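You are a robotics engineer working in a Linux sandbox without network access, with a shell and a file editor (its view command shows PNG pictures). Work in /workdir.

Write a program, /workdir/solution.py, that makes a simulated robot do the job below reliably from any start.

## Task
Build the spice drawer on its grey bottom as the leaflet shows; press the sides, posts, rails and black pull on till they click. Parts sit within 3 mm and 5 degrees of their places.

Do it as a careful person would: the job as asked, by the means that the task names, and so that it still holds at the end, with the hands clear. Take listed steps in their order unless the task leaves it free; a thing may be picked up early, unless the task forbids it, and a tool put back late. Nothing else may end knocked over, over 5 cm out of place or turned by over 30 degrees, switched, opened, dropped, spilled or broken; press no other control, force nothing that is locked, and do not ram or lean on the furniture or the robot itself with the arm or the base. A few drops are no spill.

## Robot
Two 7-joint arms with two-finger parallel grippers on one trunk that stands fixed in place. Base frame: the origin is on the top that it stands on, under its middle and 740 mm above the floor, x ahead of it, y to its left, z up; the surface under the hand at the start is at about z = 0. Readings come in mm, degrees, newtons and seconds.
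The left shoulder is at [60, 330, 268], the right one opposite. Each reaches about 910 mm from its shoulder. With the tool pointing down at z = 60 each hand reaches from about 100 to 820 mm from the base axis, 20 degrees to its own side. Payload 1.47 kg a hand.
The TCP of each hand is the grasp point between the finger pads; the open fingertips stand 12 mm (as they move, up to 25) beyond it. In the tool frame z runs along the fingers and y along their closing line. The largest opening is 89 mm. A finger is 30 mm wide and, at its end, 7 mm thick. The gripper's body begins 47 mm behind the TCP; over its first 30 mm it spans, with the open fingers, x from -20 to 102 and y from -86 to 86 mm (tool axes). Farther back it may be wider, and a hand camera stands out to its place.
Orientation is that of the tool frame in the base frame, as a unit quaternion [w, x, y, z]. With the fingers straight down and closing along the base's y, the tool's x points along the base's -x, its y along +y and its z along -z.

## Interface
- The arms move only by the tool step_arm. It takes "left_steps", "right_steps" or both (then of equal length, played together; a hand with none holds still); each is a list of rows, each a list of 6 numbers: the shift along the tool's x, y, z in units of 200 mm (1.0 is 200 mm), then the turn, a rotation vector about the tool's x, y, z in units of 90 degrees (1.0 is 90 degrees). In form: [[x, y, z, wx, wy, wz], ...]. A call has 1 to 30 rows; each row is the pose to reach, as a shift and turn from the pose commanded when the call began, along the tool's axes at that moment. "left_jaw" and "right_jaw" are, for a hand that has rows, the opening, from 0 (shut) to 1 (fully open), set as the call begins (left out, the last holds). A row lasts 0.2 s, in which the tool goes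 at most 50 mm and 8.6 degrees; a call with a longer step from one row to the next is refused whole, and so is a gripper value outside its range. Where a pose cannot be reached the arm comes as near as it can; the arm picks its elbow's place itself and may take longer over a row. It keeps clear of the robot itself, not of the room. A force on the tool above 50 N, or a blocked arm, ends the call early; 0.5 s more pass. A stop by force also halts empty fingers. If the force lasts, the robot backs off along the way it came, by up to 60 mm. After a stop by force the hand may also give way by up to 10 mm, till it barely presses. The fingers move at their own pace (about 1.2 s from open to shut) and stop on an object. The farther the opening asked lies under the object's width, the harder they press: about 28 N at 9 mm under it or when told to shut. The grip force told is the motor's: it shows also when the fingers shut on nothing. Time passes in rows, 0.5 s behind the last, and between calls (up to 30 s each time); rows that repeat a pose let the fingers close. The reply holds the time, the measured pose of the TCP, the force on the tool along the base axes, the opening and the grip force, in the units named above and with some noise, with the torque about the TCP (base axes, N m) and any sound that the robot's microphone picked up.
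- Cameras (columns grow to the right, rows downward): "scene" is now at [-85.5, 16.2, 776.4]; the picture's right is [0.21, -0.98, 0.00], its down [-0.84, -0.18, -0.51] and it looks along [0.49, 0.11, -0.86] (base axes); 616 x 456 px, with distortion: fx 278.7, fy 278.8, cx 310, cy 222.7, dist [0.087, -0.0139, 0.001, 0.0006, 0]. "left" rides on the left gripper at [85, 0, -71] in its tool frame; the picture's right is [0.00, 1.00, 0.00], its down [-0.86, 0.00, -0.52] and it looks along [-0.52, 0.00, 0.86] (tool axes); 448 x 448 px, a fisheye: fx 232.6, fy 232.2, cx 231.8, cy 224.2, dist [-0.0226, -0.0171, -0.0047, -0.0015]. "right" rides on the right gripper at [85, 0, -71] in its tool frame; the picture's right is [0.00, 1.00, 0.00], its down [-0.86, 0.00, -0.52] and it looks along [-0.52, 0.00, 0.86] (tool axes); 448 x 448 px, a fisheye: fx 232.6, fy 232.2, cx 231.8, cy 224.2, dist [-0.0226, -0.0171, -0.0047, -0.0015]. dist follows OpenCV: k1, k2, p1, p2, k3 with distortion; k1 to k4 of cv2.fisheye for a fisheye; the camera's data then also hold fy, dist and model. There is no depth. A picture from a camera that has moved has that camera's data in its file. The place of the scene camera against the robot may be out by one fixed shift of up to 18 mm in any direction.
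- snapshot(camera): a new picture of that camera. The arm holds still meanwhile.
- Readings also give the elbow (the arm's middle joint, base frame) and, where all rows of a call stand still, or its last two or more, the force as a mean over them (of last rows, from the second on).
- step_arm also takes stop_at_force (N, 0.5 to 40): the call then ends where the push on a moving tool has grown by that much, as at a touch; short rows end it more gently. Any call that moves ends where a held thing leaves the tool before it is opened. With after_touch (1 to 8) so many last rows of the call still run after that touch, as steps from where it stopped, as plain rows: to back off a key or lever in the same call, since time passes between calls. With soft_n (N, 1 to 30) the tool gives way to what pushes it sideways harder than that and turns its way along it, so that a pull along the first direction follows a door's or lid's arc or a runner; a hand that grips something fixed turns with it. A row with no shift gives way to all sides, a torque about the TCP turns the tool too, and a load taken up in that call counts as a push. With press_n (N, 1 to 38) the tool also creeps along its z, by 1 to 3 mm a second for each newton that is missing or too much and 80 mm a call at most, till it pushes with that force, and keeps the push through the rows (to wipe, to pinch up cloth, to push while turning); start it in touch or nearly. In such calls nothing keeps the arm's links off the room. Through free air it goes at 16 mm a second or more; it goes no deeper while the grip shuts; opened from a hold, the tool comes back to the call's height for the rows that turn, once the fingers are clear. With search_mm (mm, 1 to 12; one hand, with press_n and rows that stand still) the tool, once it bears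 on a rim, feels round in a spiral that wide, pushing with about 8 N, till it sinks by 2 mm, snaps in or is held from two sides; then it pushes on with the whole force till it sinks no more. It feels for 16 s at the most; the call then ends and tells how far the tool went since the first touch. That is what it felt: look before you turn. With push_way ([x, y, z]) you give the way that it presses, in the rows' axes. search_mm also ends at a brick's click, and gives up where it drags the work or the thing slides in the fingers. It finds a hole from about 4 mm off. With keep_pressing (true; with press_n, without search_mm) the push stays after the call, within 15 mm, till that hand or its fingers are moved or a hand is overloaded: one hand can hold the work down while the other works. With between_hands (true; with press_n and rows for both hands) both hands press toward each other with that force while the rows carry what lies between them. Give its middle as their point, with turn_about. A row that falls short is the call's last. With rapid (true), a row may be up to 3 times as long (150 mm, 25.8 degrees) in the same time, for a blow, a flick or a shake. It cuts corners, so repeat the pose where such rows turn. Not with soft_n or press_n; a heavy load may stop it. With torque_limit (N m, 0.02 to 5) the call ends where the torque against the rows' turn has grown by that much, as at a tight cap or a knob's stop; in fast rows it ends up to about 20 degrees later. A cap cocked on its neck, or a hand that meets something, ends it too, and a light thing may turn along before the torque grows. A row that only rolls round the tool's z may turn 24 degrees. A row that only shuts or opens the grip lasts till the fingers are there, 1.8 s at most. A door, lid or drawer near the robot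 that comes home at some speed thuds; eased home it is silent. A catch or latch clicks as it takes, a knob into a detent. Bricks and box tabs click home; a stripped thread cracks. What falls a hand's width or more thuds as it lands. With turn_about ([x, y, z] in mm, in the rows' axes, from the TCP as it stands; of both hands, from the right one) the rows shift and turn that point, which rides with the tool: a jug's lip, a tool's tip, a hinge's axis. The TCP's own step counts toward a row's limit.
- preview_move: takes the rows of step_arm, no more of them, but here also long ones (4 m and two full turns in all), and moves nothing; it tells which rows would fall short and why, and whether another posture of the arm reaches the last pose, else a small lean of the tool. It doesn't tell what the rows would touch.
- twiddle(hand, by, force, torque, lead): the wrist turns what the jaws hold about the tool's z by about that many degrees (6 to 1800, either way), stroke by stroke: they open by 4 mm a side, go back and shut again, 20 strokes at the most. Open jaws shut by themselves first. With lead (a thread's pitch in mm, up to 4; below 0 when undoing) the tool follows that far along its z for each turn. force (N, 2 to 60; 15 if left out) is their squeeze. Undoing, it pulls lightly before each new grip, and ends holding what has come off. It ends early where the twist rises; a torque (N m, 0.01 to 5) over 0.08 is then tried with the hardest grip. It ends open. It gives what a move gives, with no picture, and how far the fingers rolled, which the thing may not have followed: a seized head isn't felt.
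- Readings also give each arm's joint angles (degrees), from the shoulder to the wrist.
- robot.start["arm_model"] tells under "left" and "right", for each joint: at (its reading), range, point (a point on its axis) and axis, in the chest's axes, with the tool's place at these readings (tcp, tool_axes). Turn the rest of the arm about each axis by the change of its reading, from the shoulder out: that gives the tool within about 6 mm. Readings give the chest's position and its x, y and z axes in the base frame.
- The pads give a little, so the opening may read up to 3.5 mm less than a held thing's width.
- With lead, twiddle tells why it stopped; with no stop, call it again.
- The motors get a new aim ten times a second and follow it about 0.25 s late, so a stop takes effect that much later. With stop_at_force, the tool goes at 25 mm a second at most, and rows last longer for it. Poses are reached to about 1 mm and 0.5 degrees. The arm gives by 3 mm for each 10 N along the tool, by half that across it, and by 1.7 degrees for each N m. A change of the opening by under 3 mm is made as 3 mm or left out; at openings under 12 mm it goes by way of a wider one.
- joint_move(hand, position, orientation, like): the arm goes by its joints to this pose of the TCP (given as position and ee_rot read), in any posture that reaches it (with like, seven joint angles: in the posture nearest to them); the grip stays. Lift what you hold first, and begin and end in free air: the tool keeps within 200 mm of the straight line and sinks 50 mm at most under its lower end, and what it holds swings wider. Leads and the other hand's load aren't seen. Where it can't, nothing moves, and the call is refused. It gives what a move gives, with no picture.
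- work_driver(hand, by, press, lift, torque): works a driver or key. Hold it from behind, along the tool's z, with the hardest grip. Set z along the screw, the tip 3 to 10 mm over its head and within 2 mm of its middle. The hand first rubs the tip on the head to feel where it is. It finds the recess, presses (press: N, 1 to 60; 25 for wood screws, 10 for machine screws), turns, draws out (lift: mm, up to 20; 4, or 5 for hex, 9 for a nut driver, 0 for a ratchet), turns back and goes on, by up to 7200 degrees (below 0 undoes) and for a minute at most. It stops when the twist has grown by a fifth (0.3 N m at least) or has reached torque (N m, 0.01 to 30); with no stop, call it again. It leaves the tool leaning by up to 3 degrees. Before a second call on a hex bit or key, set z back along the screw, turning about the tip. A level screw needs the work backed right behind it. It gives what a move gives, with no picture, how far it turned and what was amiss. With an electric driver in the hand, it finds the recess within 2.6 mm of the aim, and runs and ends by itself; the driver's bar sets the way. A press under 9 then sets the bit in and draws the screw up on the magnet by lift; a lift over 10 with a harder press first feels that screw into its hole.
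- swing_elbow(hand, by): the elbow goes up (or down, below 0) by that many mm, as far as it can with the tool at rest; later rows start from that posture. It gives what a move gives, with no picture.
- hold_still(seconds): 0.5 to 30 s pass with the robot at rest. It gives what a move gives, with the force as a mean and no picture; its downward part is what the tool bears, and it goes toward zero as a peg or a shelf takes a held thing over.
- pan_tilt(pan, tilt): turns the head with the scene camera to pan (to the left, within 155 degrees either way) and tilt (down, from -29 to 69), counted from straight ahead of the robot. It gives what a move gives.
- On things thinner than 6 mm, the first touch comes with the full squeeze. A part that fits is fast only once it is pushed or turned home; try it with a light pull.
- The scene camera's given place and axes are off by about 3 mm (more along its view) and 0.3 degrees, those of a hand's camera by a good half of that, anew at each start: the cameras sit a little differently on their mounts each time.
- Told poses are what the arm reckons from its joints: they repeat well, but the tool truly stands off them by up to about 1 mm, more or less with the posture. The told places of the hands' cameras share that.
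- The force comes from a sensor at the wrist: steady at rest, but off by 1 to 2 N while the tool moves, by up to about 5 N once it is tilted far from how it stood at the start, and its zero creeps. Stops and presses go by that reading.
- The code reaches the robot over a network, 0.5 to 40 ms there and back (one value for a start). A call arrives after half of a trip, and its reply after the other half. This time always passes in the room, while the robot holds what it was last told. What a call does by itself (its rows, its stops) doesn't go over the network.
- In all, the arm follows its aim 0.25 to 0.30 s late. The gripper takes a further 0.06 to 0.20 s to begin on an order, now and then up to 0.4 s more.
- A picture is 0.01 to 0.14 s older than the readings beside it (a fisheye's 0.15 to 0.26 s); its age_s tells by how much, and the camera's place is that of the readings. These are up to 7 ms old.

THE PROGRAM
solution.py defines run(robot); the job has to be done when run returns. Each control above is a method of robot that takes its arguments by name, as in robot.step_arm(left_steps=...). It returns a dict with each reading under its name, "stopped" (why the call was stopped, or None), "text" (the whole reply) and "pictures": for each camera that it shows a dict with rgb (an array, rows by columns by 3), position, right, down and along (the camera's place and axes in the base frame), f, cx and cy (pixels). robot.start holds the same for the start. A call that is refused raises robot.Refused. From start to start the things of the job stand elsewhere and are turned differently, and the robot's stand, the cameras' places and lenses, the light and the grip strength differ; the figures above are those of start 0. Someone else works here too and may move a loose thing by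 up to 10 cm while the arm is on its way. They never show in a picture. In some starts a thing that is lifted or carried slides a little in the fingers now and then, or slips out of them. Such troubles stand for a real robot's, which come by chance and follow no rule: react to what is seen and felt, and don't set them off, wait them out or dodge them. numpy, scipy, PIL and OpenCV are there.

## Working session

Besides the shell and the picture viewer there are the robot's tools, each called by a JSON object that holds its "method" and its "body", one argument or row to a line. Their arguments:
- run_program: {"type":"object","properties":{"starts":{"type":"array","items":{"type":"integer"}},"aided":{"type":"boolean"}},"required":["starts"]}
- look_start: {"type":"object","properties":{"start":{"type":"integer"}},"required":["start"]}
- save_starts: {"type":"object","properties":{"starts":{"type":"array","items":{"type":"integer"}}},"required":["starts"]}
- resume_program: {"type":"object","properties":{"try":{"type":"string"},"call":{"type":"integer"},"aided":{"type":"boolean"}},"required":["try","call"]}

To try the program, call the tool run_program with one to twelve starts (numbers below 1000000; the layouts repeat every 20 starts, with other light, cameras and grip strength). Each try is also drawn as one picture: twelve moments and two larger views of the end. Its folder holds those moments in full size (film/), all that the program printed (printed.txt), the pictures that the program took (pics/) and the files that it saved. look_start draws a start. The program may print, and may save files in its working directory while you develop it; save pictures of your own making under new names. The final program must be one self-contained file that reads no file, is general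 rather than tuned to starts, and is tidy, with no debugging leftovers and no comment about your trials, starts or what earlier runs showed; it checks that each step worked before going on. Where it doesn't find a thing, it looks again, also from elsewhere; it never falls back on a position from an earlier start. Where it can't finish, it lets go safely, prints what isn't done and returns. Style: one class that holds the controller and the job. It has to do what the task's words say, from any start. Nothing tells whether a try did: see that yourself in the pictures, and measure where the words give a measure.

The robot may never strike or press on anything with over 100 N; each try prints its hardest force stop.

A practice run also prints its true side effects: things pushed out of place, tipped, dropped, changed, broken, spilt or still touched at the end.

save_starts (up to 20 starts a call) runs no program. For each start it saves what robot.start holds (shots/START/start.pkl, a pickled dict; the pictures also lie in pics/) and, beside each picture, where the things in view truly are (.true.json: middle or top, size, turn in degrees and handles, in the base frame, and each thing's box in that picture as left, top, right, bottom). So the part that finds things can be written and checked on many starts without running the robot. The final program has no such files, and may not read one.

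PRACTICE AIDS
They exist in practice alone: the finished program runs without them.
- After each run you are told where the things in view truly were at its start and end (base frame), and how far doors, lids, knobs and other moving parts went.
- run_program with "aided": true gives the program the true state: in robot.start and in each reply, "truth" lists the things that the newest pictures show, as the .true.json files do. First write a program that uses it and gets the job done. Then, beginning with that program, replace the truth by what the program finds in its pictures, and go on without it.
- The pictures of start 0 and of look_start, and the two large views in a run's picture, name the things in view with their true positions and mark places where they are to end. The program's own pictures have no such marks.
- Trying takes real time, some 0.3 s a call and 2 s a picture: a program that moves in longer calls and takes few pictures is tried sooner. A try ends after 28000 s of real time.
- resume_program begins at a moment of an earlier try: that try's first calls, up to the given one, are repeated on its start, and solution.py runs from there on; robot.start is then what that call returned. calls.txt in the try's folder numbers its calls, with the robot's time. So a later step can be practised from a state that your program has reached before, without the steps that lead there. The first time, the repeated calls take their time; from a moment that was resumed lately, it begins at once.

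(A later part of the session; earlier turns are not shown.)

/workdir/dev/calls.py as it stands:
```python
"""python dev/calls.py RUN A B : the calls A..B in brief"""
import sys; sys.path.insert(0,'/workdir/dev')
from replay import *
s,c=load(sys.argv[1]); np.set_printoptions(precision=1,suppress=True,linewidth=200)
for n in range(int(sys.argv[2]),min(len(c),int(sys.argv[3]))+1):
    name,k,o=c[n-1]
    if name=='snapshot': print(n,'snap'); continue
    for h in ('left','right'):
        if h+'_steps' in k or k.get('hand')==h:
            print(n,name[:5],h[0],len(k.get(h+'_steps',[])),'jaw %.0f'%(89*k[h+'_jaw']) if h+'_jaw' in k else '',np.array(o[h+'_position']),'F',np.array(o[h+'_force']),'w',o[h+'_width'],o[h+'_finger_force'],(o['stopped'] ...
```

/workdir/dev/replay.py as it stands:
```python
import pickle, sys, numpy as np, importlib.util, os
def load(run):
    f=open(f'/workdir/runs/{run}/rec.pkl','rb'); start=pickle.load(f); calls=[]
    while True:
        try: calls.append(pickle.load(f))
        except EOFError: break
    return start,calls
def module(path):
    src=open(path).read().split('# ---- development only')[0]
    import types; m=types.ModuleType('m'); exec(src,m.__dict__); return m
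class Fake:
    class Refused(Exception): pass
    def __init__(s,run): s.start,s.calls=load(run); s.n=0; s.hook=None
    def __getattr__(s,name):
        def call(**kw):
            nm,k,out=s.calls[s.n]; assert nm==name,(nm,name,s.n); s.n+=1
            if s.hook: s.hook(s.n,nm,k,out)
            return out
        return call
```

View /workdir/runs/045_start186/film.png

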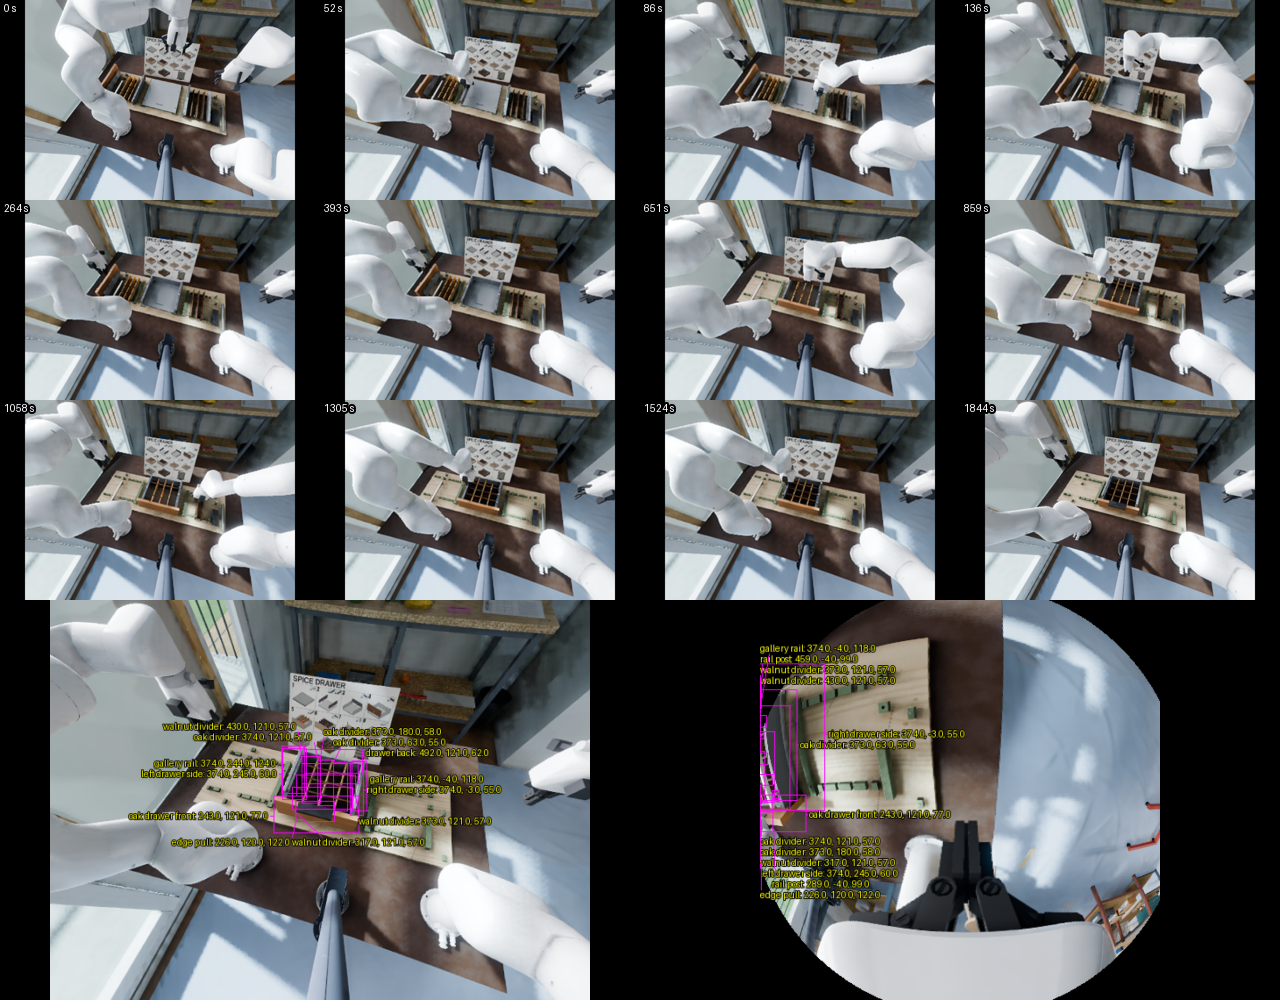

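```bash
cd /workdir && cat dev/tr.py | head -20; python dev/tr.py 045_start186 bottom,left\ drawer 2>&1 | cut -c1-170 | awk 'NR%3==0' | head -60
```

```text
"""dev/tr.py RUN key [A B]: truth of matching things, where it changes"""
import pickle, sys, numpy as np
run, key = sys.argv[1:3]; A, B = (int(v) for v in sys.argv[3:5]) if len(sys.argv) > 3 else (0, 9999)
f = open(f'/workdir/runs/{run}/rec.pkl', 'rb'); pickle.load(f); n = 0; last = None
while True:
    try: name, kw, out = pickle.load(f)
    except Exception: break
    n += 1
    if A <= n <= B and out.get('truth') and name == 'snapshot':
        s = '; '.join('%s %s t%s' % (t['name'][:9], np.round(t['centre']).astype(int).tolist(), t.get('tilt')) for t in out['truth'] if any(k in t['name'] for k in key.split(',')))
        if s != last: print(n, s)
        last = s
22 left draw [355, 310, 50] t0
57 left draw [373, 244, 54] t0
404 left draw [375, 243, 60] t1
810 left draw [373, 246, 60] t1
```

```bash
cd /workdir && sed -n 262,430p runs/045_start186/dev.txt | cut -c1-130
```

```text
walnut divider 2 684.2 #481
   fit locate [ 0.36  0.3  -0.05  0.    0.    0.12] 0.79 50
   TRUE walnut divider [ -0.1   1.3 -28.1] tilt 4
   fit see_drawer [ 1.48  1.1   0.41 -0.01 -0.02 -0.83] 0.52 355
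   fit see_drawer [-0.51 -0.09 -0.05  0.    0.    0.04] 0.47 175
   SLID by touch 4.9 #493
     #494 g56 aim -3.0  0.0  0.0  6.0 -1.1 | is -2.9  0.3  0.4  5.9 -1.2 | F -0.1  0.0 -0.0  0.0  0.1
     #495 g56 aim -3.0  0.0  0.0  6.0 -3.3 | is -3.2  0.6  0.7  6.2 -3.2 | F -0.1  0.1  0.0  0.1  0.2
     #496 g56 aim -3.1  0.0  0.0  6.0 -5.5 | is -3.3 -0.0  0.1  6.3 -5.4 | F -0.3  0.0 -0.1 -0.2  0.3
     #497 g56 aim  0.1  0.0  0.0 -1.1 -5.5 | is -0.4 -0.3 -0.1 -0.7 -5.8 | F -0.3  0.1  0.0  0.2  0.2
     #498 g56 aim  0.0  0.0  0.0 -3.3 -5.5 | is -1.1 -0.2 -0.0 -1.0 -4.8 | F  0.9 -0.1 -0.1  2.7  0.3
     #499 g56 aim  0.7  0.0  0.0 -1.1 -5.5 | is  0.9  0.6 -0.6 -0.5 -5.0 | F -0.3 -0.5  0.1  1.4  0.2
     #500 g56 aim  1.1  0.0  0.0 -1.1 -5.5 | is  0.1  1.0 -0.2  0.1 -5.2 | F  0.4 -0.3 -0.1  1.2  0.2
     #501 g56 aim  1.6  0.0  0.0 -1.1 -5.5 | is  0.3  1.3  0.2  0.1 -6.0 | F -0.6 -0.3 -0.0  1.5  0.1
     #502 g56 aim  1.9  0.0  0.0 -1.1 -5.5 | is  1.7  1.2 -0.3 -0.3 -5.6 | F -0.3  0.2 -0.0  1.2  0.2
     #503 g56 aim  2.3  0.0  0.0 -1.1 -5.5 | is  1.6  1.1 -0.4 -0.0 -5.7 | F -0.0  0.2 -0.0  1.2  0.1
     #504 g56 aim  2.7  0.0  0.0 -1.1 -5.5 | is  1.6  1.1 -0.4 -0.0 -5.7 | F  0.1  0.2 -0.0  1.1  0.2
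     #505 g56 aim  3.2  0.0  0.0 -1.1 -5.5 | is  3.0  0.8 -0.4 -1.1 -5.5 | F  0.1 -0.1 -0.0  0.3  0.2
     #506 g56 aim  3.2  0.0  0.0 -2.2 -5.5 | is  2.8  1.1 -0.0 -0.8 -4.9 | F  1.6 -0.4 -0.0  2.2 -0.0
     #507 g56 aim  4.0  0.0  0.0 -1.1 -5.5 | is  4.0  1.1 -0.1 -1.6 -5.3 | F -0.3  0.0  0.2 -0.0  0.4
     #508 g56 aim  4.0  0.0  0.0 -2.2 -5.5 | is  3.8  0.8 -0.4 -1.9 -5.6 | F -0.1 -0.1 -0.0  0.1  0.2
     #509 g56 aim  3.9  0.0  0.0 -3.3 -5.5 | is  4.1  1.2 -0.0 -3.3 -4.6 | F -0.1  0.0 -0.0  0.0 -0.0
     #510 g56 aim  3.9  0.0  0.0 -4.4 -5.5 | is  3.0  0.8 -0.4 -4.5 -6.1 | F -0.0  0.0 -0.0  0.1  0.1
     #511 g56 aim  3.9  0.0  0.0 -5.5 -5.5 | is  3.5  0.8 -0.7 -6.3 -5.0 | F  0.0 -0.0 -0.1  0.1 -0.0
     #513 g45 aim  0.0  0.0  0.0 -1.1 -1.1 | is -0.4  0.7 -0.1 -1.4 -0.9 | F  0.4 -0.3 -0.2  0.6  0.3
     #514 g45 aim  0.1 -0.0  0.0 -3.3 -3.3 | is -0.2  0.8  0.4 -1.6 -1.5 | F  2.5 -0.3 -0.8  2.4  1.8
     #515 g45 aim  0.6  0.0  0.0 -1.1 -1.1 | is  0.1  0.4 -0.1 -1.7 -1.3 | F -0.1 -0.0 -0.5  0.0 -0.1
     #516 g45 aim  0.6  0.0 -0.1 -2.2 -2.2 | is  0.2  0.6  0.2 -2.7 -2.5 | F  0.0 -0.0 -0.1  0.2 -0.0
     #517 g45 aim  0.6  0.0 -0.1 -3.3 -3.3 | is  0.3  0.6  0.2 -3.7 -3.5 | F  0.0 -0.0 -0.1  0.1  0.1
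     #518 g45 aim  0.6  0.0 -0.1 -4.4 -4.4 | is  0.3  0.6  0.2 -3.9 -3.7 | F  0.0 -0.1 -0.1  0.2  0.1
     #519 g45 aim  0.6  0.0 -0.1 -5.5 -5.5 | is  0.1  0.5  0.1 -5.6 -5.4 | F -0.1 -0.0 -0.1  0.0  0.2
     #521 g22.5 aim  0.0  0.0  0.0 -1.1 -1.1 | is -0.9  0.8  0.8  2.5  1.3 | F  2.4 -1.0 -0.2  5.0  1.3
     #522 g22.5 aim  0.6  0.8  0.8 -1.1 -1.1 | is -0.5  0.7  0.8  0.4  1.0 | F  0.1 -0.1 -1.0  0.0  4.5
     #523 g22.5 aim  0.6  1.6  1.6 -1.1 -1.1 | is -0.3  1.3  1.5  0.3 -0.0 | F -0.4 -0.1 -1.3  0.1  3.3
     #524 g22.5 aim  0.5  0.4  0.4 -1.1 -1.1 | is -0.2  1.2  1.2  0.3 -0.0 | F -0.9 -0.2  1.2 -0.2  3.2
     #525 g22.5 aim  0.3 -0.6 -0.6 -1.1 -1.1 | is  0.0 -0.2 -0.2 -0.2 -0.5 | F -0.1  0.8  0.5  1.8  1.8
     #526 g22.5 aim  0.3 -1.4 -1.4 -1.1 -1.1 | is  0.1 -0.5 -0.9  0.2 -0.2 | F -0.8  0.5  0.8  1.6  1.6
     #527 g22.5 aim  0.1 -2.2 -2.2 -1.1 -1.1 | is -0.6 -1.3 -1.8  0.1 -0.6 | F  0.2  0.9 -0.3  2.6  0.0
     #528 g22.5 aim  0.1 -1.0 -1.0 -1.1 -1.1 | is -0.6 -1.4 -1.2 -0.2 -0.9 | F  0.1 -0.6 -0.1  2.9  0.2
     #529 g22.5 aim  0.2  0.0  0.0 -1.1 -1.1 | is -0.1 -1.2 -0.9 -0.0 -0.5 | F  0.0 -1.0 -0.2  2.4  0.2
     #530 g22.5 aim  0.2  1.0  1.0 -1.1 -1.1 | is -0.8 -1.1 -0.4  0.1 -0.2 | F  2.1 -2.0 -2.2  3.0  1.6
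     #531 g22.5 aim  0.7  2.0  2.0 -1.1 -1.1 | is -0.7 -0.9 -0.2  0.1 -0.2 | F -0.3 -2.5 -2.3  2.4  1.8
     #532 g22.5 aim  0.6  1.1  1.2 -2.2 -2.2 | is -1.0 -0.9 -0.2  0.4 -0.3 | F  1.5 -2.6 -2.7  3.4  3.2
     #533 g22.5 aim  1.0  2.8  2.8 -1.1 -1.1 | is -0.8 -1.1 -0.1  0.2 -0.3 | F  0.8 -3.0 -3.3  2.7  2.5
     #534 g22.5 aim  1.2  1.7  1.6 -2.2 -2.2 | is -0.9 -1.0 -0.0  0.2 -0.4 | F  0.1 -2.5 -2.9  2.9  3.0
     #535 g22.5 aim  1.2  1.6  1.6 -1.1 -1.1 | is -0.6 -1.0 -0.0  0.2 -0.2 | F -0.5 -2.5 -2.3  2.3  1.9
     #536 g22.5 aim  1.1  0.7  0.8 -2.2 -2.2 | is -0.6 -0.7 -0.3  0.2 -0.3 | F -0.6 -2.0 -2.0  3.0  2.6
     #537 g22.5 aim  0.9  0.4  0.4 -1.1 -1.1 | is -0.5 -0.8 -0.4  0.3 -0.2 | F -0.5 -1.7 -1.5  2.4  1.4
     #538 g22.5 aim  0.8 -0.8 -0.8 -1.1 -1.1 | is -0.3 -0.6 -0.6  0.1 -0.2 | F -1.0 -1.1 -0.9  2.2  0.9
     #539 g22.5 aim  0.6 -2.0 -2.0 -1.1 -1.1 | is -0.1 -0.8 -1.2  0.1 -0.5 | F -0.5  0.0 -0.2  2.6  0.1
     #540 g22.5 aim  0.4 -3.0 -3.0 -1.1 -1.1 | is  0.0 -1.6 -2.3 -0.2 -0.5 | F -1.2  1.3  0.6  2.3  0.3
     #541 g22.5 aim  0.1 -1.5 -1.5 -1.1 -1.1 | is -0.6 -1.8 -1.8  0.2 -0.7 | F  0.3 -0.2 -0.2  3.8 -0.2
     #542 g22.5 aim  0.2  0.0  0.0 -1.1 -1.1 | is -0.1 -1.4 -1.4  0.1 -0.3 | F -0.3 -0.9 -0.3  2.6  0.0
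     #543 g22.5 aim  0.1  1.5  1.5 -1.1 -1.1 | is -0.3 -0.8 -0.4 -0.1 -0.3 | F  0.7 -1.9 -2.2  3.1  1.5
   felt None grip [29.32  0.   -3.45 -0.    4.78 -0.  ]
   TRUE walnut divider [ -1.6   0.7 -19.7] tilt 1
   fit see_drawer [ 0.16 -0.39  0.5  -0.   -0.02 -0.04] 0.54 376
   fit see_drawer [-0.16 -0.12 -0.02  0.    0.    0.03] 0.48 169
     #556 insert err [ 0.49 -0.06 -0.14  0.19  0.01 -0.01] [0.2 0.1 0.1]
     #557 g56 aim  3.0  0.0  0.0 -1.1  6.0 | is  3.5  0.4  0.4 -1.2  6.0 | F  0.0 -0.1 -0.1 -0.0 -0.1
     #558 g56 aim  3.0  0.0  0.0 -3.3  6.0 | is  3.2 -0.0  0.3 -3.7  5.4 | F  0.1  0.0 -0.0  0.0 -0.0
     #559 g56 aim  3.0  0.0  0.0 -5.5  6.0 | is  2.7 -0.7 -0.3 -4.8  6.7 | F  0.5 -0.1 -0.1  0.3 -0.1
     #560 g56 aim -0.1  0.0  0.0 -5.5 -1.1 | is  0.3  0.0 -0.2 -6.4 -0.8 | F  1.1  0.4 -0.1  0.0  0.1
     #561 g56 aim  0.2  0.1  0.0 -5.5 -3.3 | is  0.1 -0.2 -0.2 -6.1 -3.1 | F  1.2 -0.2 -0.0  0.1  0.0
     #562 g56 aim  0.5  0.1  0.0 -5.5 -5.5 | is  0.2 -0.5 -0.5 -5.9 -5.6 | F  0.5  0.0  0.0 -0.2  0.1
     #564 g45 aim  0.0  0.0  0.0 -1.1 -1.1 | is -0.6 -0.2 -0.1  0.1 -0.2 | F  1.7 -0.2  0.1  2.3 -0.2
     #565 g45 aim  0.6  0.0  0.0 -1.1 -1.1 | is -0.5 -0.2 -0.1  0.0 -0.4 | F -0.4 -0.1 -0.5  1.9  0.6
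     #566 g45 aim -0.6  0.0  0.0 -1.1 -1.1 | is -0.5 -0.2 -0.1  0.0 -0.5 | F  2.5 -0.6 -0.4  3.9  0.1
     #567 g45 aim  1.2  0.0  0.0 -1.1 -1.1 | is -0.3 -0.2 -0.1  0.0 -0.5 | F -0.8 -0.4 -0.5  1.9  1.0
     #568 g45 aim -1.2  0.0  0.0 -1.1 -1.1 | is -0.5 -0.3 -0.3  0.1 -0.5 | F  2.4 -0.8 -0.3  4.0  0.2
     #569 g45 aim  0.3  0.0  0.0 -1.1 -1.1 | is -0.5 -0.2 -0.1  0.0 -0.5 | F  0.8 -0.5 -0.6  2.9  0.7
     #570 g45 aim -0.3  0.0  0.0 -1.1 -1.1 | is -0.5 -0.2 -0.1  0.1 -0.5 | F  0.7 -0.5 -0.6  2.8  0.8
     #571 g45 aim  1.8  0.0  0.0 -1.1 -1.1 | is  2.0 -1.3 -1.2 -1.2 -1.5 | F -0.1 -0.6 -0.7  0.7  1.0
     #572 g45 aim -1.8  0.0  0.0 -1.1 -1.1 | is  0.5 -1.1 -0.7  0.3  0.2 | F  6.4 -1.8 -2.1  5.5  1.0
     #573 g45 aim  0.9  0.0  0.0 -1.1 -1.1 | is  0.6 -1.1 -0.7  0.1  0.1 | F  0.7 -0.9 -0.7  2.0  1.4
     #574 g45 aim -0.9  0.0  0.0 -1.1 -1.1 | is  0.6 -1.1 -0.7 -0.2  0.1 | F  6.3 -1.7 -1.9  5.2  0.9
     #575 g45 aim  2.4  0.0  0.0 -1.1 -1.1 | is  1.2 -1.3 -0.9 -0.1 -0.1 | F -1.0 -0.8 -0.7  1.2  1.5
     #576 g45 aim -2.4  0.0  0.0 -1.1 -1.1 | is  0.7 -1.2 -0.8  0.1  0.1 | F  7.9 -2.3 -2.5  6.1  1.5
   felt None grip [29.11 -0.   -4.78 -0.    4.33 -0.  ]
   SET DOWN #578
   SLID by touch 22.6 #583
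     #585 press [ 0.   0.3 -1.5] [-0.1  0.2  0.1]
     #586 press [-0.2  0.1 -4.1] [ 0.1  0.3 -0.1]
     #587 press [-0.4  0.1 -5.3] [ 0.2  0.1 -0.1]
     #588 press [-0.5 -0.  -7.7] [0.1 0.1 0.1]
     #589 press [  0.    0.2 -10.2] [ 0.   0.2 -0.1]
      STOP stopped in row 2 (right hand): the force on the tool changed by as much as was asked; the commanded pose now lies on th
  R retrieve walnut divider 2 #592
  R orbit #603 [  12. -271.  169.]
  R   found [ -18. -272.    6.   -1.   -0.    0.] share 0.51 err [-0.6  0.5 -0.9] tilt 0
  R orbit #613 [ -18. -272.  124.]
  R   found [ -19. -272.    6.   -1.   -0.    0.] share 0.52 err [-0.8  0.5 -0.8] tilt 0
  R   found [ -19. -272.    6.   -1.   -0.    0.] share 0.52 err [-0.8  0.4 -0.8] tilt 0
  R retrieved False 35 s
FASTEN 0 824.5 #613
   push_home left side (14,) 0
     #615 press [0.9 0.4 0.2] [-3.4  0.7  5.8]
      heard snap 859.4
     #616 press [0.8 0.4 0.2] [-2.9  0.3 12.8]
      heard pop 866.4
      heard snap 868.3
     #623 press [ 0.1 -0.9 -0.3] [-4.6 -4.1  5.4]
     #624 press [ 0.1 -0.9 -0.3] [-1.3 -4.   7.8]
     #625 press [ 0.1 -1.  -0.3] [-3.8 -1.6 10.8]
     #628 press [-1.1 -0.5 -0.3] [-8.9 -1.6  8.2]
     #629 press [-1.1 -1.1 -0.3] [-2.6 -5.5  6.2]
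     #630 press [-1.1 -1.1 -0.3] [-3.2 -2.  10.6]
     #633 press [-0.3 -2.2 -0.3] [-3.9 -6.   4.8]
     #634 press [-0.3 -2.1 -0.3] [-3.3 -7.5  8.1]
     #635 press [-0.3 -2.1 -0.3] [-2.9 -4.4 10.2]
      heard pop 880.6
      heard snap 881.6
     #638 press [ 0.9 -1.5 -0.1] [-2.3 -6.8  3.7]
     #639 press [ 0.9 -1.5 -0.1] [-0.8 -3.7  9.9]
      heard pop 883.3
      heard snap 885.2
     #642 press [ 1.1 -0.6 -0.2] [-2.2 -3.7  4.7]
     #643 press [ 1.1 -0.6 -0.2] [ 0.5 -1.5  6.8]
     #644 press [ 1.1 -0.6 -0.3] [-2.3 -1.5 12.3]
      heard pop 889.5
      heard snap 890.4
     #647 press [ 0.2  0.4 -0.2] [-2.1  1.5  1.1]
     #648 press [ 0.3  0.4 -0.2] [-5.7  1.8  6.6]
     #649 press [ 0.3  0.4 -0.2] [-2.1  1.5  8.8]
     #650 press [ 0.3  0.4 -0.2] [-3.7  1.5 11.4]
     #653 press [-1.1  0.4 -0.2] [-7.1  1.8  5.8]
     #654 press [-1.   0.4 -0.2] [-3.7  0.8  7.4]
     #655 press [-1.   0.4 -0.2] [-1.8 -0.7  8.6]
     #656 press [-1.   0.4 -0.2] [-3.1 -0.4 11.4]
     #659 press [-2.8 -0.8 -0.3] [-11.1  -1.8   7.6]
     #660 press [-2.8 -0.8 -0.3] [-6.7 -2.8  7.2]
     #661 press [-2.8 -0.8 -0.3] [-5.4 -1.8  8.8]
     #662 press [-2.8 -0.8 -0.3] [-6.5 -2.  11.1]
     #665 press [-2.1 -2.3 -0.3] [-9.8 -6.6  7. ]
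     #666 press [-2.1 -2.2 -0.3] [-3.3 -4.7  5.4]
     #667 press [-2.1 -2.2 -0.3] [-7.3 -4.  13.5]
      heard pop 911.0
     #670 press [-0.6 -1.8 -0.2] [-4.8 -2.7  4.7]
      heard snap 911.9
     #671 press [-0.7 -2.2 -0.2] [-1.5 -5.3  6.5]
     #672 press [-0.7 -2.2 -0.2] [-4.1 -4.7 11.5]
     #675 press [ 0.5 -1.7 -0.3] [-2.1 -3.7  2.7]
     #676 press [ 0.5 -1.6 -0.3] [-0.3 -4.2  7.8]
     #677 press [ 0.5 -1.6 -0.3] [-2.1 -1.7 11.1]
     #680 press [ 0.3  0.1 -0.6] [-3.4 -1.5  0.7]
     #681 press [ 0.3  0.1 -0.6] [-3.7 -2.7  6.4]
     #682 press [ 0.3  0.1 -0.6] [-3.7 -1.4 10.1]
      heard pop 924.0
     #685 press [1.  1.2 0.7] [-2.5  3.6  2.3]
     #686 press [1.1 1.3 0.5] [-1.6  3.6  9.3]
     #689 press [0.4 2.5 0.6] [-1.1  5.3  3.2]
     #690 press [0.6 2.6 0.4] [-2.6  4.5 11.8]
     #693 press [-0.8  3.1  0.4] [-3.6  6.9  4.9]
     #694 press [-0.7  3.3  0.3] [-1.2  4.9  9.8]
     #697 press [-1.9  2.9  0.3] [-6.2  6.5  6.2]
     #698 press [-1.7  2.9  0.1] [-3.2  5.8  8.9]
     #699 press [-1.7  3.1  0.1] [-4.   4.3 10.8]
     #702 press [-2.9  2.1  0.2] [-8.6  4.1  7.2]
     #703 press [-3.   2.1  0.1] [-5.   3.2  9.7]
   push_home right side (14,) 0
     #709 press [-0.2 -0.3 -2. ] [-0.3  0.   0.6]
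     #710 press [-0.4 -0.2 -4.2] [-0.1  0.   0.5]
     #711 press [-0.1  0.1 -4.4] [-1.1 -0.7  4.3]
      heard snap 955.7
     #712 press [-0.1  0.3 -4.4] [-1.9 -0.6 12.6]
   push_home left side (20,) 0
     #717 press [0.7 0.5 1.1] [-0.6  0.5  4. ]
     #718 press [0.6 0.8 0.8] [-2.   0.3 12.4]
      heard snap 968.5
```

```bash
cd /workdir && python dev/tr.py 045_start186 drawer,oak\ div,bottom 100 500 2>&1 | cut -c1-330; sed -n 150,231p runs/045_start186/dev.txt | cut -c1-130
```

```text
118 drawer ba [492, 118, 63] t1; oak drawe [355, 549, 71] t0; oak divid [355, 352, 38] t0; oak divid [355, 392, 38] t0; oak divid [355, 432, 38] t0; left draw [375, 244, 60] t1; right dra [373, -4, 55] t1
126 drawer ba [492, 118, 63] t1; oak drawe [221, 121, 159] t1; oak divid [355, 352, 38] t0; oak divid [355, 392, 38] t0; oak divid [355, 432, 38] t0; left draw [375, 244, 60] t1; right dra [373, -4, 55] t1
171 drawer ba [492, 118, 63] t1; oak drawe [354, 548, 71] t0; oak divid [355, 352, 38] t0; oak divid [355, 392, 38] t0; oak divid [355, 432, 38] t0; left draw [375, 244, 60] t1; right dra [373, -4, 55] t1
196 drawer ba [492, 118, 63] t1; oak drawe [222, 121, 165] t0; oak divid [355, 352, 38] t0; oak divid [355, 392, 38] t0; oak divid [355, 432, 38] t0; left draw [375, 244, 60] t1; right dra [373, -4, 55] t1
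244 drawer ba [492, 118, 63] t1; oak drawe [355, 548, 75] t2; oak divid [355, 352, 38] t0; oak divid [355, 392, 38] t0; oak divid [355, 432, 38] t0; left draw [375, 244, 60] t1; right dra [373, -4, 55] t1
294 drawer ba [492, 118, 63] t1; oak drawe [354, 548, 71] t0; oak divid [355, 352, 38] t0; oak divid [355, 392, 38] t0; oak divid [355, 432, 38] t0; left draw [375, 244, 60] t1; right dra [373, -5, 55] t1
319 drawer ba [492, 118, 63] t1; oak drawe [222, 121, 164] t1; oak divid [355, 352, 38] t0; oak divid [355, 392, 38] t0; oak divid [355, 432, 38] t0; left draw [375, 244, 60] t1; right dra [373, -5, 55] t1
342 drawer ba [492, 118, 63] t1; oak drawe [243, 121, 77] t1; oak divid [355, 352, 38] t0; oak divid [355, 392, 38] t0; oak divid [355, 432, 38] t0; left draw [375, 244, 60] t1; right dra [373, -5, 55] t1
352 drawer ba [492, 118, 63] t1; oak drawe [243, 121, 77] t1; oak divid [374, 41, 122] t0; oak divid [355, 392, 38] t0; oak divid [355, 432, 38] t0; left draw [375, 244, 60] t1; right dra [373, -5, 55] t1
371 drawer ba [492, 118, 63] t1; oak drawe [243, 121, 77] t2; oak divid [373, 61, 55] t1; oak divid [355, 392, 38] t0; oak divid [355, 432, 38] t0; left draw [375, 244, 60] t1; right dra [373, -5, 55] t1
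381 drawer ba [492, 118, 63] t1; oak drawe [243, 121, 77] t2; oak divid [373, 61, 55] t1; oak divid [373, 98, 136] t0; oak divid [355, 432, 38] t0; left draw [375, 244, 60] t1; right dra [373, -5, 55] t1
404 drawer ba [492, 118, 63] t1; oak drawe [243, 120, 77] t2; oak divid [373, 61, 55] t1; oak divid [374, 119, 57] t1; oak divid [355, 432, 38] t0; left draw [375, 243, 60] t1; right dra [373, -5, 55] t1
414 drawer ba [492, 118, 63] t1; oak drawe [243, 120, 77] t2; oak divid [373, 61, 55] t1; oak divid [374, 119, 57] t1; oak divid [373, 155, 135] t0; left draw [375, 243, 60] t1; right dra [373, -5, 55] t1
436 drawer ba [492, 118, 63] t1; oak drawe [243, 120, 77] t2; oak divid [373, 61, 55] t1; oak divid [374, 119, 57] t1; oak divid [374, 177, 58] t1; left draw [375, 243, 60] t1; right dra [373, -5, 55] t1
481 drawer ba [492, 118, 63] t1; oak drawe [243, 120, 77] t2; oak divid [374, 61, 55] t1; oak divid [374, 119, 57] t1; oak divid [375, 177, 58] t1; left draw [375, 244, 61] t1; right dra [373, -5, 55] t1
489 drawer ba [492, 118, 63] t1; oak drawe [243, 120, 77] t2; oak divid [374, 61, 55] t1; oak divid [374, 119, 57] t1; oak divid [375, 177, 58] t1; left draw [375, 244, 60] t1; right dra [373, -5, 55] t1
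  R   found [-19. 437.  40.   0.  -0.  -0.] share 0.64 err [-0.3  8.7 -0.3] tilt 0
  R orbit #311 [-19. 437. 193.]
  R   found [-19. 437.  39.  -0.  -0.   0.] share 0.63 err [-0.5  8.6 -0.7] tilt 0
  R   found [-19. 437.  39.  -0.  -0.  -0.] share 0.63 err [-0.6  8.7 -0.8] tilt 0
  R retrieved False 154 s
FASTEN 2 469.3 #311
   fastened True 2
   fit locate [ 0.27 -0.27  0.03  0.    0.   -0.22] 0.75 125
   TRUE oak drawer front [  0.1  -8.7 -51.8] tilt 1
   fit see_drawer [ 2.19  0.07  1.7   0.   -0.01 -0.38] 0.82 147
   fit see_drawer [-0.12 -0.03  0.02  0.    0.   -0.02] 0.85 85
     #328 insert err [-0.19 -0.25  0.25 -0.08 -0.24 -0.29] [-0.2  0.1  0.7]
     #329 g56 aim -1.1  0.0  0.0  6.0 -1.1 | is -1.4 -0.4  0.4  5.8 -2.4 | F -0.3 -0.0  0.3 -0.3  0.0
     #330 g56 aim -1.2  0.0  0.1  6.0 -3.3 | is -1.2 -0.5  0.3  6.3 -4.2 | F -0.5 -0.2  0.1 -0.4 -0.4
     #331 g56 aim -1.3  0.0  0.1  6.0 -5.5 | is -1.8 -0.2 -0.1  6.3 -6.2 | F -0.2 -0.5 -0.1 -0.3 -0.6
     #332 g56 aim  0.1 -0.1  0.1 -1.1 -5.5 | is -1.4 -0.2 -0.1 -0.1 -6.5 | F -1.5  0.2  0.7 -0.3  0.2
      heard pop, pop 521.3
     #333 g56 aim -0.3 -0.1  0.3 -3.3 -5.5 | is -0.7 -0.1  0.1 -2.6 -7.0 | F -0.3 -0.3  0.1  0.1 -0.6
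      heard snap, snap 522.0
     #334 g56 aim -0.3 -0.1  0.3 -5.5 -5.5 | is -0.9  0.0  0.1 -5.1 -5.4 | F -0.6 -0.3 -0.3  0.3 -0.8
      heard pop, pop 524.6
   felt [-0.5   0.13  0.    0.    0.    0.09] grip [ -0.19   0.   -10.04  -0.     0.     0.  ]
     #337 press [-0.  -0.6  1.1] [-1.3 -0.2  7.8]
   fit see_drawer [ 0.5   0.06  1.33  0.   -0.02 -0.03] 0.76 129
   fit see_drawer [-0.16 -0.06  0.02  0.    0.   -0.03] 0.82 62
   fit check [ 0.13  1.58  0.3  -0.   -0.2   0.02] 0.83 125
oak divider 1 531.4 #342
   straightened [-30. -29.  -1. 136.  -0.  74. -31.]
   fit locate [0.79 0.15 0.03 0.   0.   0.15] 0.81 52
   TRUE oak divider [ -0.8  -0.9 -36.4] tilt 0
   fit see_drawer [-1.42 -1.26  0.23 -0.01 -0.01  0.2 ] 0.62 161
   fit see_drawer [ 0.06  0.28  0.01 -0.    0.   -0.  ] 0.74 52
   SLID by touch 15.4 #358
     #359 g56 aim -0.9  0.0  0.0  6.0 -1.1 | is -0.2  1.1 -0.5  5.2 -0.7 | F -0.0 -0.3 -0.1 -0.1  0.1
     #360 g56 aim -0.9 -0.0  0.0  6.0 -3.3 | is -0.6  0.9 -0.2  5.4 -2.8 | F -0.1 -0.2 -0.1 -0.3  0.1
     #361 g56 aim -0.9 -0.0  0.0  6.0 -5.5 | is -1.0  0.7 -0.5  5.0 -5.5 | F -0.1 -0.1 -0.0 -0.0  0.3
     #362 g56 aim  0.1 -0.0  0.0 -1.1 -5.5 | is  0.2  0.5 -0.7 -0.7 -4.8 | F -0.4 -0.1  0.1 -0.2  0.4
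     #363 g56 aim  0.0 -0.0  0.0 -3.3 -5.5 | is  0.2  1.0 -0.6 -2.9 -5.2 | F  0.3  0.1  0.1  0.0 -0.1
     #364 g56 aim  0.1 -0.0  0.0 -5.5 -5.5 | is -0.2  0.7 -0.0 -5.2 -5.7 | F  0.5  0.7 -0.0 -0.0 -0.3
   felt [-0.    0.13  0.    0.    0.   -0.06] grip [-0.21  0.    7.82 -0.    0.    0.  ]
     #367 press [ 0.1  0.4 -0.2] [0.5 1.8 4.5]
   fit see_drawer [ 0.5  -0.37  0.04  0.01  0.01 -0.45] 0.57 205
   fit see_drawer [ 0.01 -0.02  0.   -0.    0.   -0.01] 0.61 103
   fit check [-0.89  0.53  0.07 -0.    0.05  0.2 ] 0.76 46
oak divider 2 565.2 #371
   straightened [-29. -30.  -2. 136.  -1.  74. -30.]
   fit locate [ 0.68 -0.18  0.11  0.    0.    0.11] 0.77 52
   TRUE oak divider [ -0.8  -0.8 -22.4] tilt 0
   fit see_drawer [ 0.09  0.03  0.43 -0.    0.01  0.14] 0.65 205
   fit see_drawer [ 0.01  0.   -0.01  0.    0.    0.01] 0.74 71
     #390 insert err [-0.01 -0.16  0.09 -0.11 -0.    0.23] [-0.1  0.1  0.3]
     #391 g56 aim -0.9  0.0  0.0  6.0 -1.1 | is -0.2  0.4  0.4  6.3 -1.0 | F  0.0  0.0 -0.0 -0.0  0.0
     #392 g56 aim -0.9  0.0  0.0  6.0 -3.3 | is -0.4  0.5  0.5  5.8 -3.3 | F  0.2  0.1  0.1  0.1 -0.1
     #393 g56 aim -0.9  0.0  0.0  6.0 -5.5 | is -0.4  0.3  0.3  5.6 -5.3 | F  0.1  0.0 -0.0 -0.0 -0.3
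     #394 g56 aim  0.1  0.0  0.0 -1.1 -5.5 | is  0.0  0.7  0.2 -1.0 -6.0 | F -1.3  0.5 -0.1  0.3  0.3
     #395 g56 aim -0.2  0.1  0.0 -3.3 -5.5 | is  0.1  0.7  0.2 -3.1 -5.9 | F -0.4 -0.0 -0.0  0.4 -0.1
     #396 g56 aim -0.3  0.1  0.0 -5.5 -5.5 | is  0.0  0.7  0.3 -5.2 -6.1 | F -1.5  0.2  0.2 -0.3  0.6
   felt [-0.71  0.06  0.    0.    0.   -0.03] grip [ 0.43  0.   -8.21 -0.    0.    0.  ]
     #399 press [0.7 1.2 2.4] [-2.1  4.  11.1]
   fit see_drawer [ 0.11 -0.8   0.33 -0.    0.01 -0.  ] 0.62 206
   fit see_drawer [ 0.01 -0.03 -0.01  0.    0.    0.  ] 0.73 83
   fit check [-2.13  0.91  0.6   0.    0.    0.06] 0.76 46
oak divider 3 601.5 #404
   straightened [-29. -30.  -1. 136.  -0.  74. -30.]
   fit locate [ 1.23 -0.33 -0.02  0.    0.    0.14] 0.77 52
   TRUE oak divider [ -1.1  -0.5 -22.5] tilt 0
   fit see_drawer [ 0.29  0.16  0.49 -0.01  0.    0.1 ] 0.65 232
   fit see_drawer [-0.01  0.37  0.    0.    0.   -0.01] 0.85 62
     #423 insert err [-0.06  0.3   0.6   0.    0.   -0.08] [-0.1 -0.1  0.3]
     #424 g56 aim -0.9  0.0  0.0  6.0 -1.1 | is -0.5  0.7 -0.1  5.9 -1.4 | F  0.2 -0.1  0.2 -0.3 -0.2
     #425 g56 aim -0.8  0.0  0.0  6.0 -3.3 | is -0.5  0.3 -0.0  5.4 -3.7 | F  0.0  0.1  0.0 -0.4  0.1
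     #426 g56 aim -0.8  0.0  0.0  6.0 -5.5 | is -0.8  0.2 -0.1  5.5 -5.9 | F  0.0 -0.0  0.0 -0.6  0.1
     #427 g56 aim  0.1  0.0  0.0 -1.1 -5.5 | is  0.1  0.9  0.6 -0.9 -5.5 | F -0.1  0.5  0.2 -0.5  0.1
     #428 g56 aim  0.1  0.2  0.0 -3.3 -5.5 | is  0.3  1.0  0.2 -3.4 -5.6 | F -0.4  0.1  0.2 -0.7  0.2
     #429 g56 aim -0.0  0.2  0.0 -5.5 -5.5 | is  0.4  1.0  0.3 -5.7 -5.7 | F -0.3  0.4  0.3 -0.3  0.0
      STOP stopped in row 10 (left hand): the force on the tool changed by as much as was asked; the commanded pose now lies on th
   felt [-0.1   0.14  0.    0.    0.   -0.07] grip [ 0.22  0.   -4.08 -0.    0.    0.  ]
     #432 press [-0.1  1.1 -0.5] [-1.5  4.8  4.4]
   fit see_drawer [ 0.11 -1.03  0.19 -0.01 -0.01  0.02] 0.65 238
   fit see_drawer [ 0.    0.31 -0.01  0.    0.   -0.  ] 0.76 74
   fit check [ 1.27  1.13  0.37  0.   -0.03  0.04] 0.82 46
walnut divider 1 636.5 #436
```

```bash
cd /workdir && python dev/tr.py 045_start186 drawer,bottom 50 125 2>&1 | cut -c1-230; sed -n 1,100p runs/045_start186/dev.txt | cut -c1-130; python dev/calls.py 045_start186 95 118 | cut -c1-200
```

```text
57 drawer ba [355, -232, 43] t0; oak drawe [355, 549, 71] t0; left draw [373, 244, 54] t0; right dra [355, -70, 50] t0
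62 drawer ba [355, -232, 43] t0; oak drawe [355, 549, 71] t0; left draw [373, 244, 54] t0; right dra [355, -70, 67] t1
64 drawer ba [355, -232, 43] t0; oak drawe [355, 549, 71] t0; left draw [373, 244, 54] t0; right dra [373, 15, 89] t0
89 drawer ba [355, -232, 43] t0; oak drawe [355, 549, 71] t0; left draw [374, 244, 60] t1; right dra [373, -4, 55] t1
95 drawer ba [471, 120, 136] t0; oak drawe [355, 549, 71] t0; left draw [374, 244, 60] t1; right dra [373, -4, 55] t1
118 drawer ba [492, 118, 63] t1; oak drawe [355, 549, 71] t0; left draw [375, 244, 60] t1; right dra [373, -4, 55] t1
plan ['post 2']
   mount right [ 0.36  0.08 -1.48 -0.2   0.11  0.06]
   mount right [ 0.31  0.04 -1.49 -0.21  0.12  0.06]
   mount left [-0.45 -0.2   1.89  0.06  0.03  0.02]
   mount left [-0.5  -0.19  1.89  0.06  0.04  0.03]
left side 36.8 #20
   fit locate [ 0.64 -0.29  0.26  0.    0.   -0.03] 0.82 78
   fit calibrate_on [-0.61 -0.79  0.13 -0.   -0.01 -0.1 ] 0.84 40
   mount left [-1.67 -0.21  1.9   0.06  0.28 -0.  ]
   TRUE left drawer side [ -0.8  -0.5 -32.8] tilt 0
   fit see_drawer [-0.19  0.65  0.58 -0.02  0.01  0.14] 0.94 64
   fit see_drawer [-0.01  0.01  0.02 -0.    0.   -0.  ] 0.92 63
     #38 insert err [ 0.57  0.43  0.7   0.11  0.   -0.29] [ 0.1 -0.1  0.2]
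     #40 press [ 0.3 -0.1 -1.1] [ 1.2 -0.8  1.2]
     #41 press [ 0.5 -0.2 -1.3] [ 1.6 -0.9  6.7]
     #42 press [ 0.7 -0.4 -1.6] [ 1.6 -0.5 10.7]
     #45 press [-0.2  0.  -1.3] [-1.   0.1  0.4]
     #46 press [-0.3  0.1 -3.5] [-0.6 -0.1  0. ]
     #47 press [-0.4  0.  -6. ] [-0.2 -0.1 -0.5]
     #48 press [-0.3 -0.1 -8.3] [-0.3  0.2  0.1]
   felt [ 1.07 -0.08  0.    0.    0.    0.  ] grip [ 0.71  0.    0.14 -0.    0.    0.  ]
     #50 press [ 0.3 -0.1  0.3] [-1.6  0.3  4.5]
     #51 press [ 0.  -0.1  0.2] [-0.7  0.2 10.8]
      heard snap 66.5
     #52 press [-0.3 -0.2 -0.9] [-1.8 -0.3 17.5]
right side 70.2 #55
   fit locate [ 0.29 -0.03  0.1   0.    0.    0.02] 0.77 78
   fit calibrate_on [ 0.26 -0.11  0.01  0.    0.01 -0.11] 0.84 42
   mount right [ 0.    0.06 -1.49 -0.2   0.2  -0.02]
   TRUE right drawer side [  1.4  -1.1 -33.1] tilt 0
   fit see_drawer [-0.15 -0.01 -0.77 -0.   -0.    0.18] 0.90 55
   fit see_drawer [ 0.01 -0.01 -0.03 -0.    0.    0.  ] 0.89 50
     #73 insert err [ 0.03 -0.75  0.29 -0.11  0.    0.07] [-0.  -0.1  0. ]
     #75 press [-0.2  0.  -1.7] [0.8 0.6 0.1]
     #76 press [ 0.  -0.2 -3.8] [0.4 0.6 0.1]
     #77 press [-0.2 -0.1 -5.8] [0.2 0.8 0. ]
     #78 press [ 0.   0.2 -7.3] [-0.2  0.2  2.9]
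   felt [0.04 0.24 0.   0.   0.   0.  ] grip [-0.21  0.    0.   -0.    0.    0.  ]
     #80 press [0.3 0.3 1.6] [-0.9 -0.8  8.3]
     #81 press [-0.1  0.1  1.4] [ 0.  -0.8 14.9]
      heard snap 96.3
     #82 press [-0.3  0.3  0.5] [ 0.5  1.7 13.6]
FASTEN 2 100.0 #85
   fastened True 2
back 100.0 #85
   straightened [-18. -36.   0. 140.   0.  76. -18.]
   fit locate [0.64 0.93 0.07 0.   0.   0.12] 0.74 62
   TRUE drawer back [  0.4   0.9 -33. ] tilt 0
   fit see_drawer [ 1.5  -0.87 -0.28  0.   -0.01 -0.56] 0.70 76
   fit see_drawer [-0.17 -0.   -0.01  0.    0.    0.01] 0.88 34
   SLID by touch 10.7 #103
     #104 g56 aim -1.1  0.0  0.0  6.0 -1.1 | is -1.0  0.6 -1.1  6.4 -1.8 | F -0.1  0.0  0.1 -0.0 -0.0
     #105 g56 aim -1.1  0.0  0.0  6.0 -3.3 | is -1.1 -0.5 -0.2  6.0 -3.8 | F -0.4  0.1  0.1 -0.1  0.4
     #106 g56 aim -1.2  0.0  0.0  6.0 -5.5 | is -0.7 -0.5 -0.6  6.4 -5.1 | F -0.2 -0.0  0.1 -0.1  0.2
      heard pop 124.5
     #107 g56 aim  0.1  0.0  0.0 -1.1 -5.5 | is  0.4  0.3 -0.7  0.2 -5.2 | F -0.7 -0.1 -0.0 -0.1  0.8
      heard snap 125.3
     #108 g56 aim -0.1  0.0  0.0 -3.3 -5.5 | is -0.1 -0.8 -1.2 -3.1 -5.2 | F -0.2 -0.2  0.1  0.1  0.1
     #109 g56 aim -0.1  0.0  0.0 -5.5 -5.5 | is -0.2 -0.5 -0.2 -5.3 -6.0 | F -0.6 -0.9  0.1 -0.1  0.5
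   felt [-0.25 -0.21  0.    0.    0.    0.1 ] grip [ 0.8   0.    0.32 -0.    0.    0.  ]
      heard pop 129.4
      heard snap 130.3
     #112 press [-0.2  0.4 -0.6] [0.5 3.6 1.6]
     #113 press [-0.4 -0.2 -1.6] [1.  3.5 1.9]
     #114 press [-0.5 -0.3 -3. ] [-0.2  0.3  4.9]
   fit see_drawer [-0.18 -0.27  0.4  -0.   -0.    0.05] 0.65 110
   fit see_drawer [-0.1  -0.01  0.01  0.    0.    0.02] 0.71 63
   fit check [-0.23 -0.28  0.83  0.    0.25  0.07] 0.64 62
front 136.1 #118
   fit locate [ 0.04 -0.51  0.1   0.    0.    0.09] 0.75 124
   TRUE oak drawer front [ -0.2  -8.7 -57.1] tilt 1
   fit see_drawer [ 2.73 -0.47  1.89  0.   -0.02 -0.5 ] 0.82 147
   fit see_drawer [-0.16 -0.03  0.01  0.    0.   -0.02] 0.84 85
   SLID by touch 9.8 #134
     #135 g56 aim -1.1  0.0  0.0  6.0 -1.1 | is -1.4  0.2  0.3  6.1 -1.4 | F  0.1 -0.0  0.1 -0.2 -0.2
     #136 g56 aim -1.1  0.0  0.0  6.0 -3.3 | is -1.1  0.3  0.4  6.7 -2.8 | F -0.3  0.1  0.1 -0.2  0.3
     #137 g56 aim -1.2  0.0  0.0  6.0 -5.5 | is -0.6  0.3 -0.0  6.2 -4.6 | F  0.1 -0.1  1.1 -0.2  0.1
     #138 g56 aim  0.1  0.3  0.5 -1.1 -5.5 | is -0.8 -0.4  0.3  1.9 -5.2 | F  1.4  0.0  1.0  3.4  0.9
     #139 g56 aim  0.9  1.1  1.0 -1.1 -5.5 | is  0.3  0.1  0.2  0.3 -4.9 | F  0.3 -0.9  0.9  1.4  0.3
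     #140 g56 aim  1.4  1.9  1.3 -1.1 -5.5 | is  1.3  2.4  0.5 -0.9 -5.7 | F -0.7  0.0  0.1 -0.4  0.1
     #141 g56 aim  1.3  1.9  1.3 -2.2 -5.5 | is  0.4  2.1  0.2 -1.4 -6.2 | F -0.2 -0.1 -0.1 -0.4 -0.1
     #142 g56 aim  1.2  1.9  1.3 -3.3 -5.5 | is  1.2  2.4  0.5 -3.0 -5.4 | F -0.2 -0.1 -0.1 -0.2 -0.0
     #143 g56 aim  1.2  1.9  1.3 -4.4 -5.5 | is  0.2  2.0  0.1 -3.4 -5.8 | F -0.3 -0.0 -0.0 -0.3  0.1
     #144 g56 aim  1.1  1.9  1.3 -5.5 -5.5 | is  0.8  2.3  0.3 -4.8 -5.2 | F -0.1  0.1  0.1 -0.1 -0.0
      STOP stopped in row 4 (left hand): the force on the tool changed by as much as was asked; the commanded pose now lies on the
   felt None grip [-0.31  0.    0.34 -0.    0.89 -0.  ]
   SET DOWN #147
     #157 insert err [-0.68 -0.08  0.06 -0.23 -0.2   0.22] [-0.  -0.3  0.3]
     #159 press [ 0.   0.3 -0.3] [-0.8  1.   3.2]
     #160 press [-1.5 -1.1 -3.2] [-1.7  1.1  4.9]
     #161 press [-1.7 -1.2 -5.8] [-1.7  0.4  4.6]
     #162 press [-1.7 -1.2 -8.4] [-1.9 -0.1  6.1]
     #163 press [-1.7 -1.  -8.4] [-3.9 -1.7 11.8]
      STOP stopped in row 2 (left hand): the force on the tool changed by as much as was asked; the commanded pose now lies on the
  R retrieve front #167
  R orbit #178 [-20. 437. 169.]
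  R   found [-19. 437.  40.   0.  -0.   0.] share 0.63 err [-0.2  9.1 -0.4] tilt 0
  R orbit #188 [-19. 437. 193.]
  R   found [-19. 437.  40.  -0.   0.   0.] share 0.63 err [-0.3  9.  -0.1] tilt 0
  R   found [-19. 437.  40.   0.  -0.   0.] share 0.63 err [-0.7  9.  -0.4] tilt 0
95 snap
96 step_ r 1  [490.8 121.  153.5] F [ 0.   0.4 -1.2] w 11.9 28.1  
97 step_ r 1  [490.9 120.7 153.1] F [-0.1  0.2 -1.1] w 11.9 28.6  
98 step_ r 1  [491.1 120.8 150.6] F [-0.1  0.2 -1. ] w 11.9 28.1  
99 step_ r 1  [490.9 120.8 147.8] F [-0.4  0.2 -1.1] w 11.9 27.8  
100 step_ r 1  [491.  120.7 145.3] F [-0.1  0.2 -1.1] w 11.9 27.7  
101 step_ r 1  [491.  120.7 143.3] F [-0.2  0.2 -0.7] w 11.9 28.0  
102 step_ r 1  [491.3 121.  142.5] F [-0.3 -0.6  1.6] w 11.9 27.9  
103 step_ r 3  [491.2 121.2 147. ] F [-0.2  0.1 -1.3] w 11.9 27.9  
104 step_ r 1  [490.8 116.8 145.3] F [-0.1  0.1 -1.3] w 11.9 27.2  
105 step_ r 1  [490.8 116.6 144.1] F [ 0.   0.4 -1. ] w 11.9 27.9  
106 step_ r 1  [490.7 115.8 143.6] F [-0.2  0.2 -1.1] w 11.9 28.3  
107 step_ r 1  [490.7 116.  140.5] F [-0.4  0.7 -0.6] w 11.9 27.9  pop
108 step_ r 1  [490.4 117.3 138.9] F [-0.3  0.2 -1. ] w 11.9 28.0  snap
109 step_ r 1  [491.  117.7 137.4] F [-1.1  0.6 -0.8] w 11.9 28.5  
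110 step_ r 10  [491.  118.6  90.8] F [-0.2  2.8  0.2] w 11.9 28.0  
111 step_ r 1  [490.8 118.3  89.6] F [-0.4  2.8  0.3] w 11.9 27.9  pop
112 step_ r 2  [490.7 118.3  87. ] F [0.3 3.6 0.4] w 11.9 28.1  snap
113 step_ r 1  [490.5 117.7  86. ] F [0.8 3.5 0.7] w 11.9 27.9  
114 step_ r 1  [490.4 117.6  84.6] F [-0.4  0.3  3.7] w 11.9 28.4  
115 step_ r 1 jaw 26 [490.4 117.5  84.5] F [0.1 0.2 0. ] w 26.4 0.1  
116 step_ r 1  [490.5 117.4 123.2] F [ 0.2  0.1 -0.1] w 26.4 0.0  
117 step_ r 5 jaw 26 [491.  117.2 162.3] F [-0.1  0.2  0. ] w 26.4 0.1  
118 snap
```

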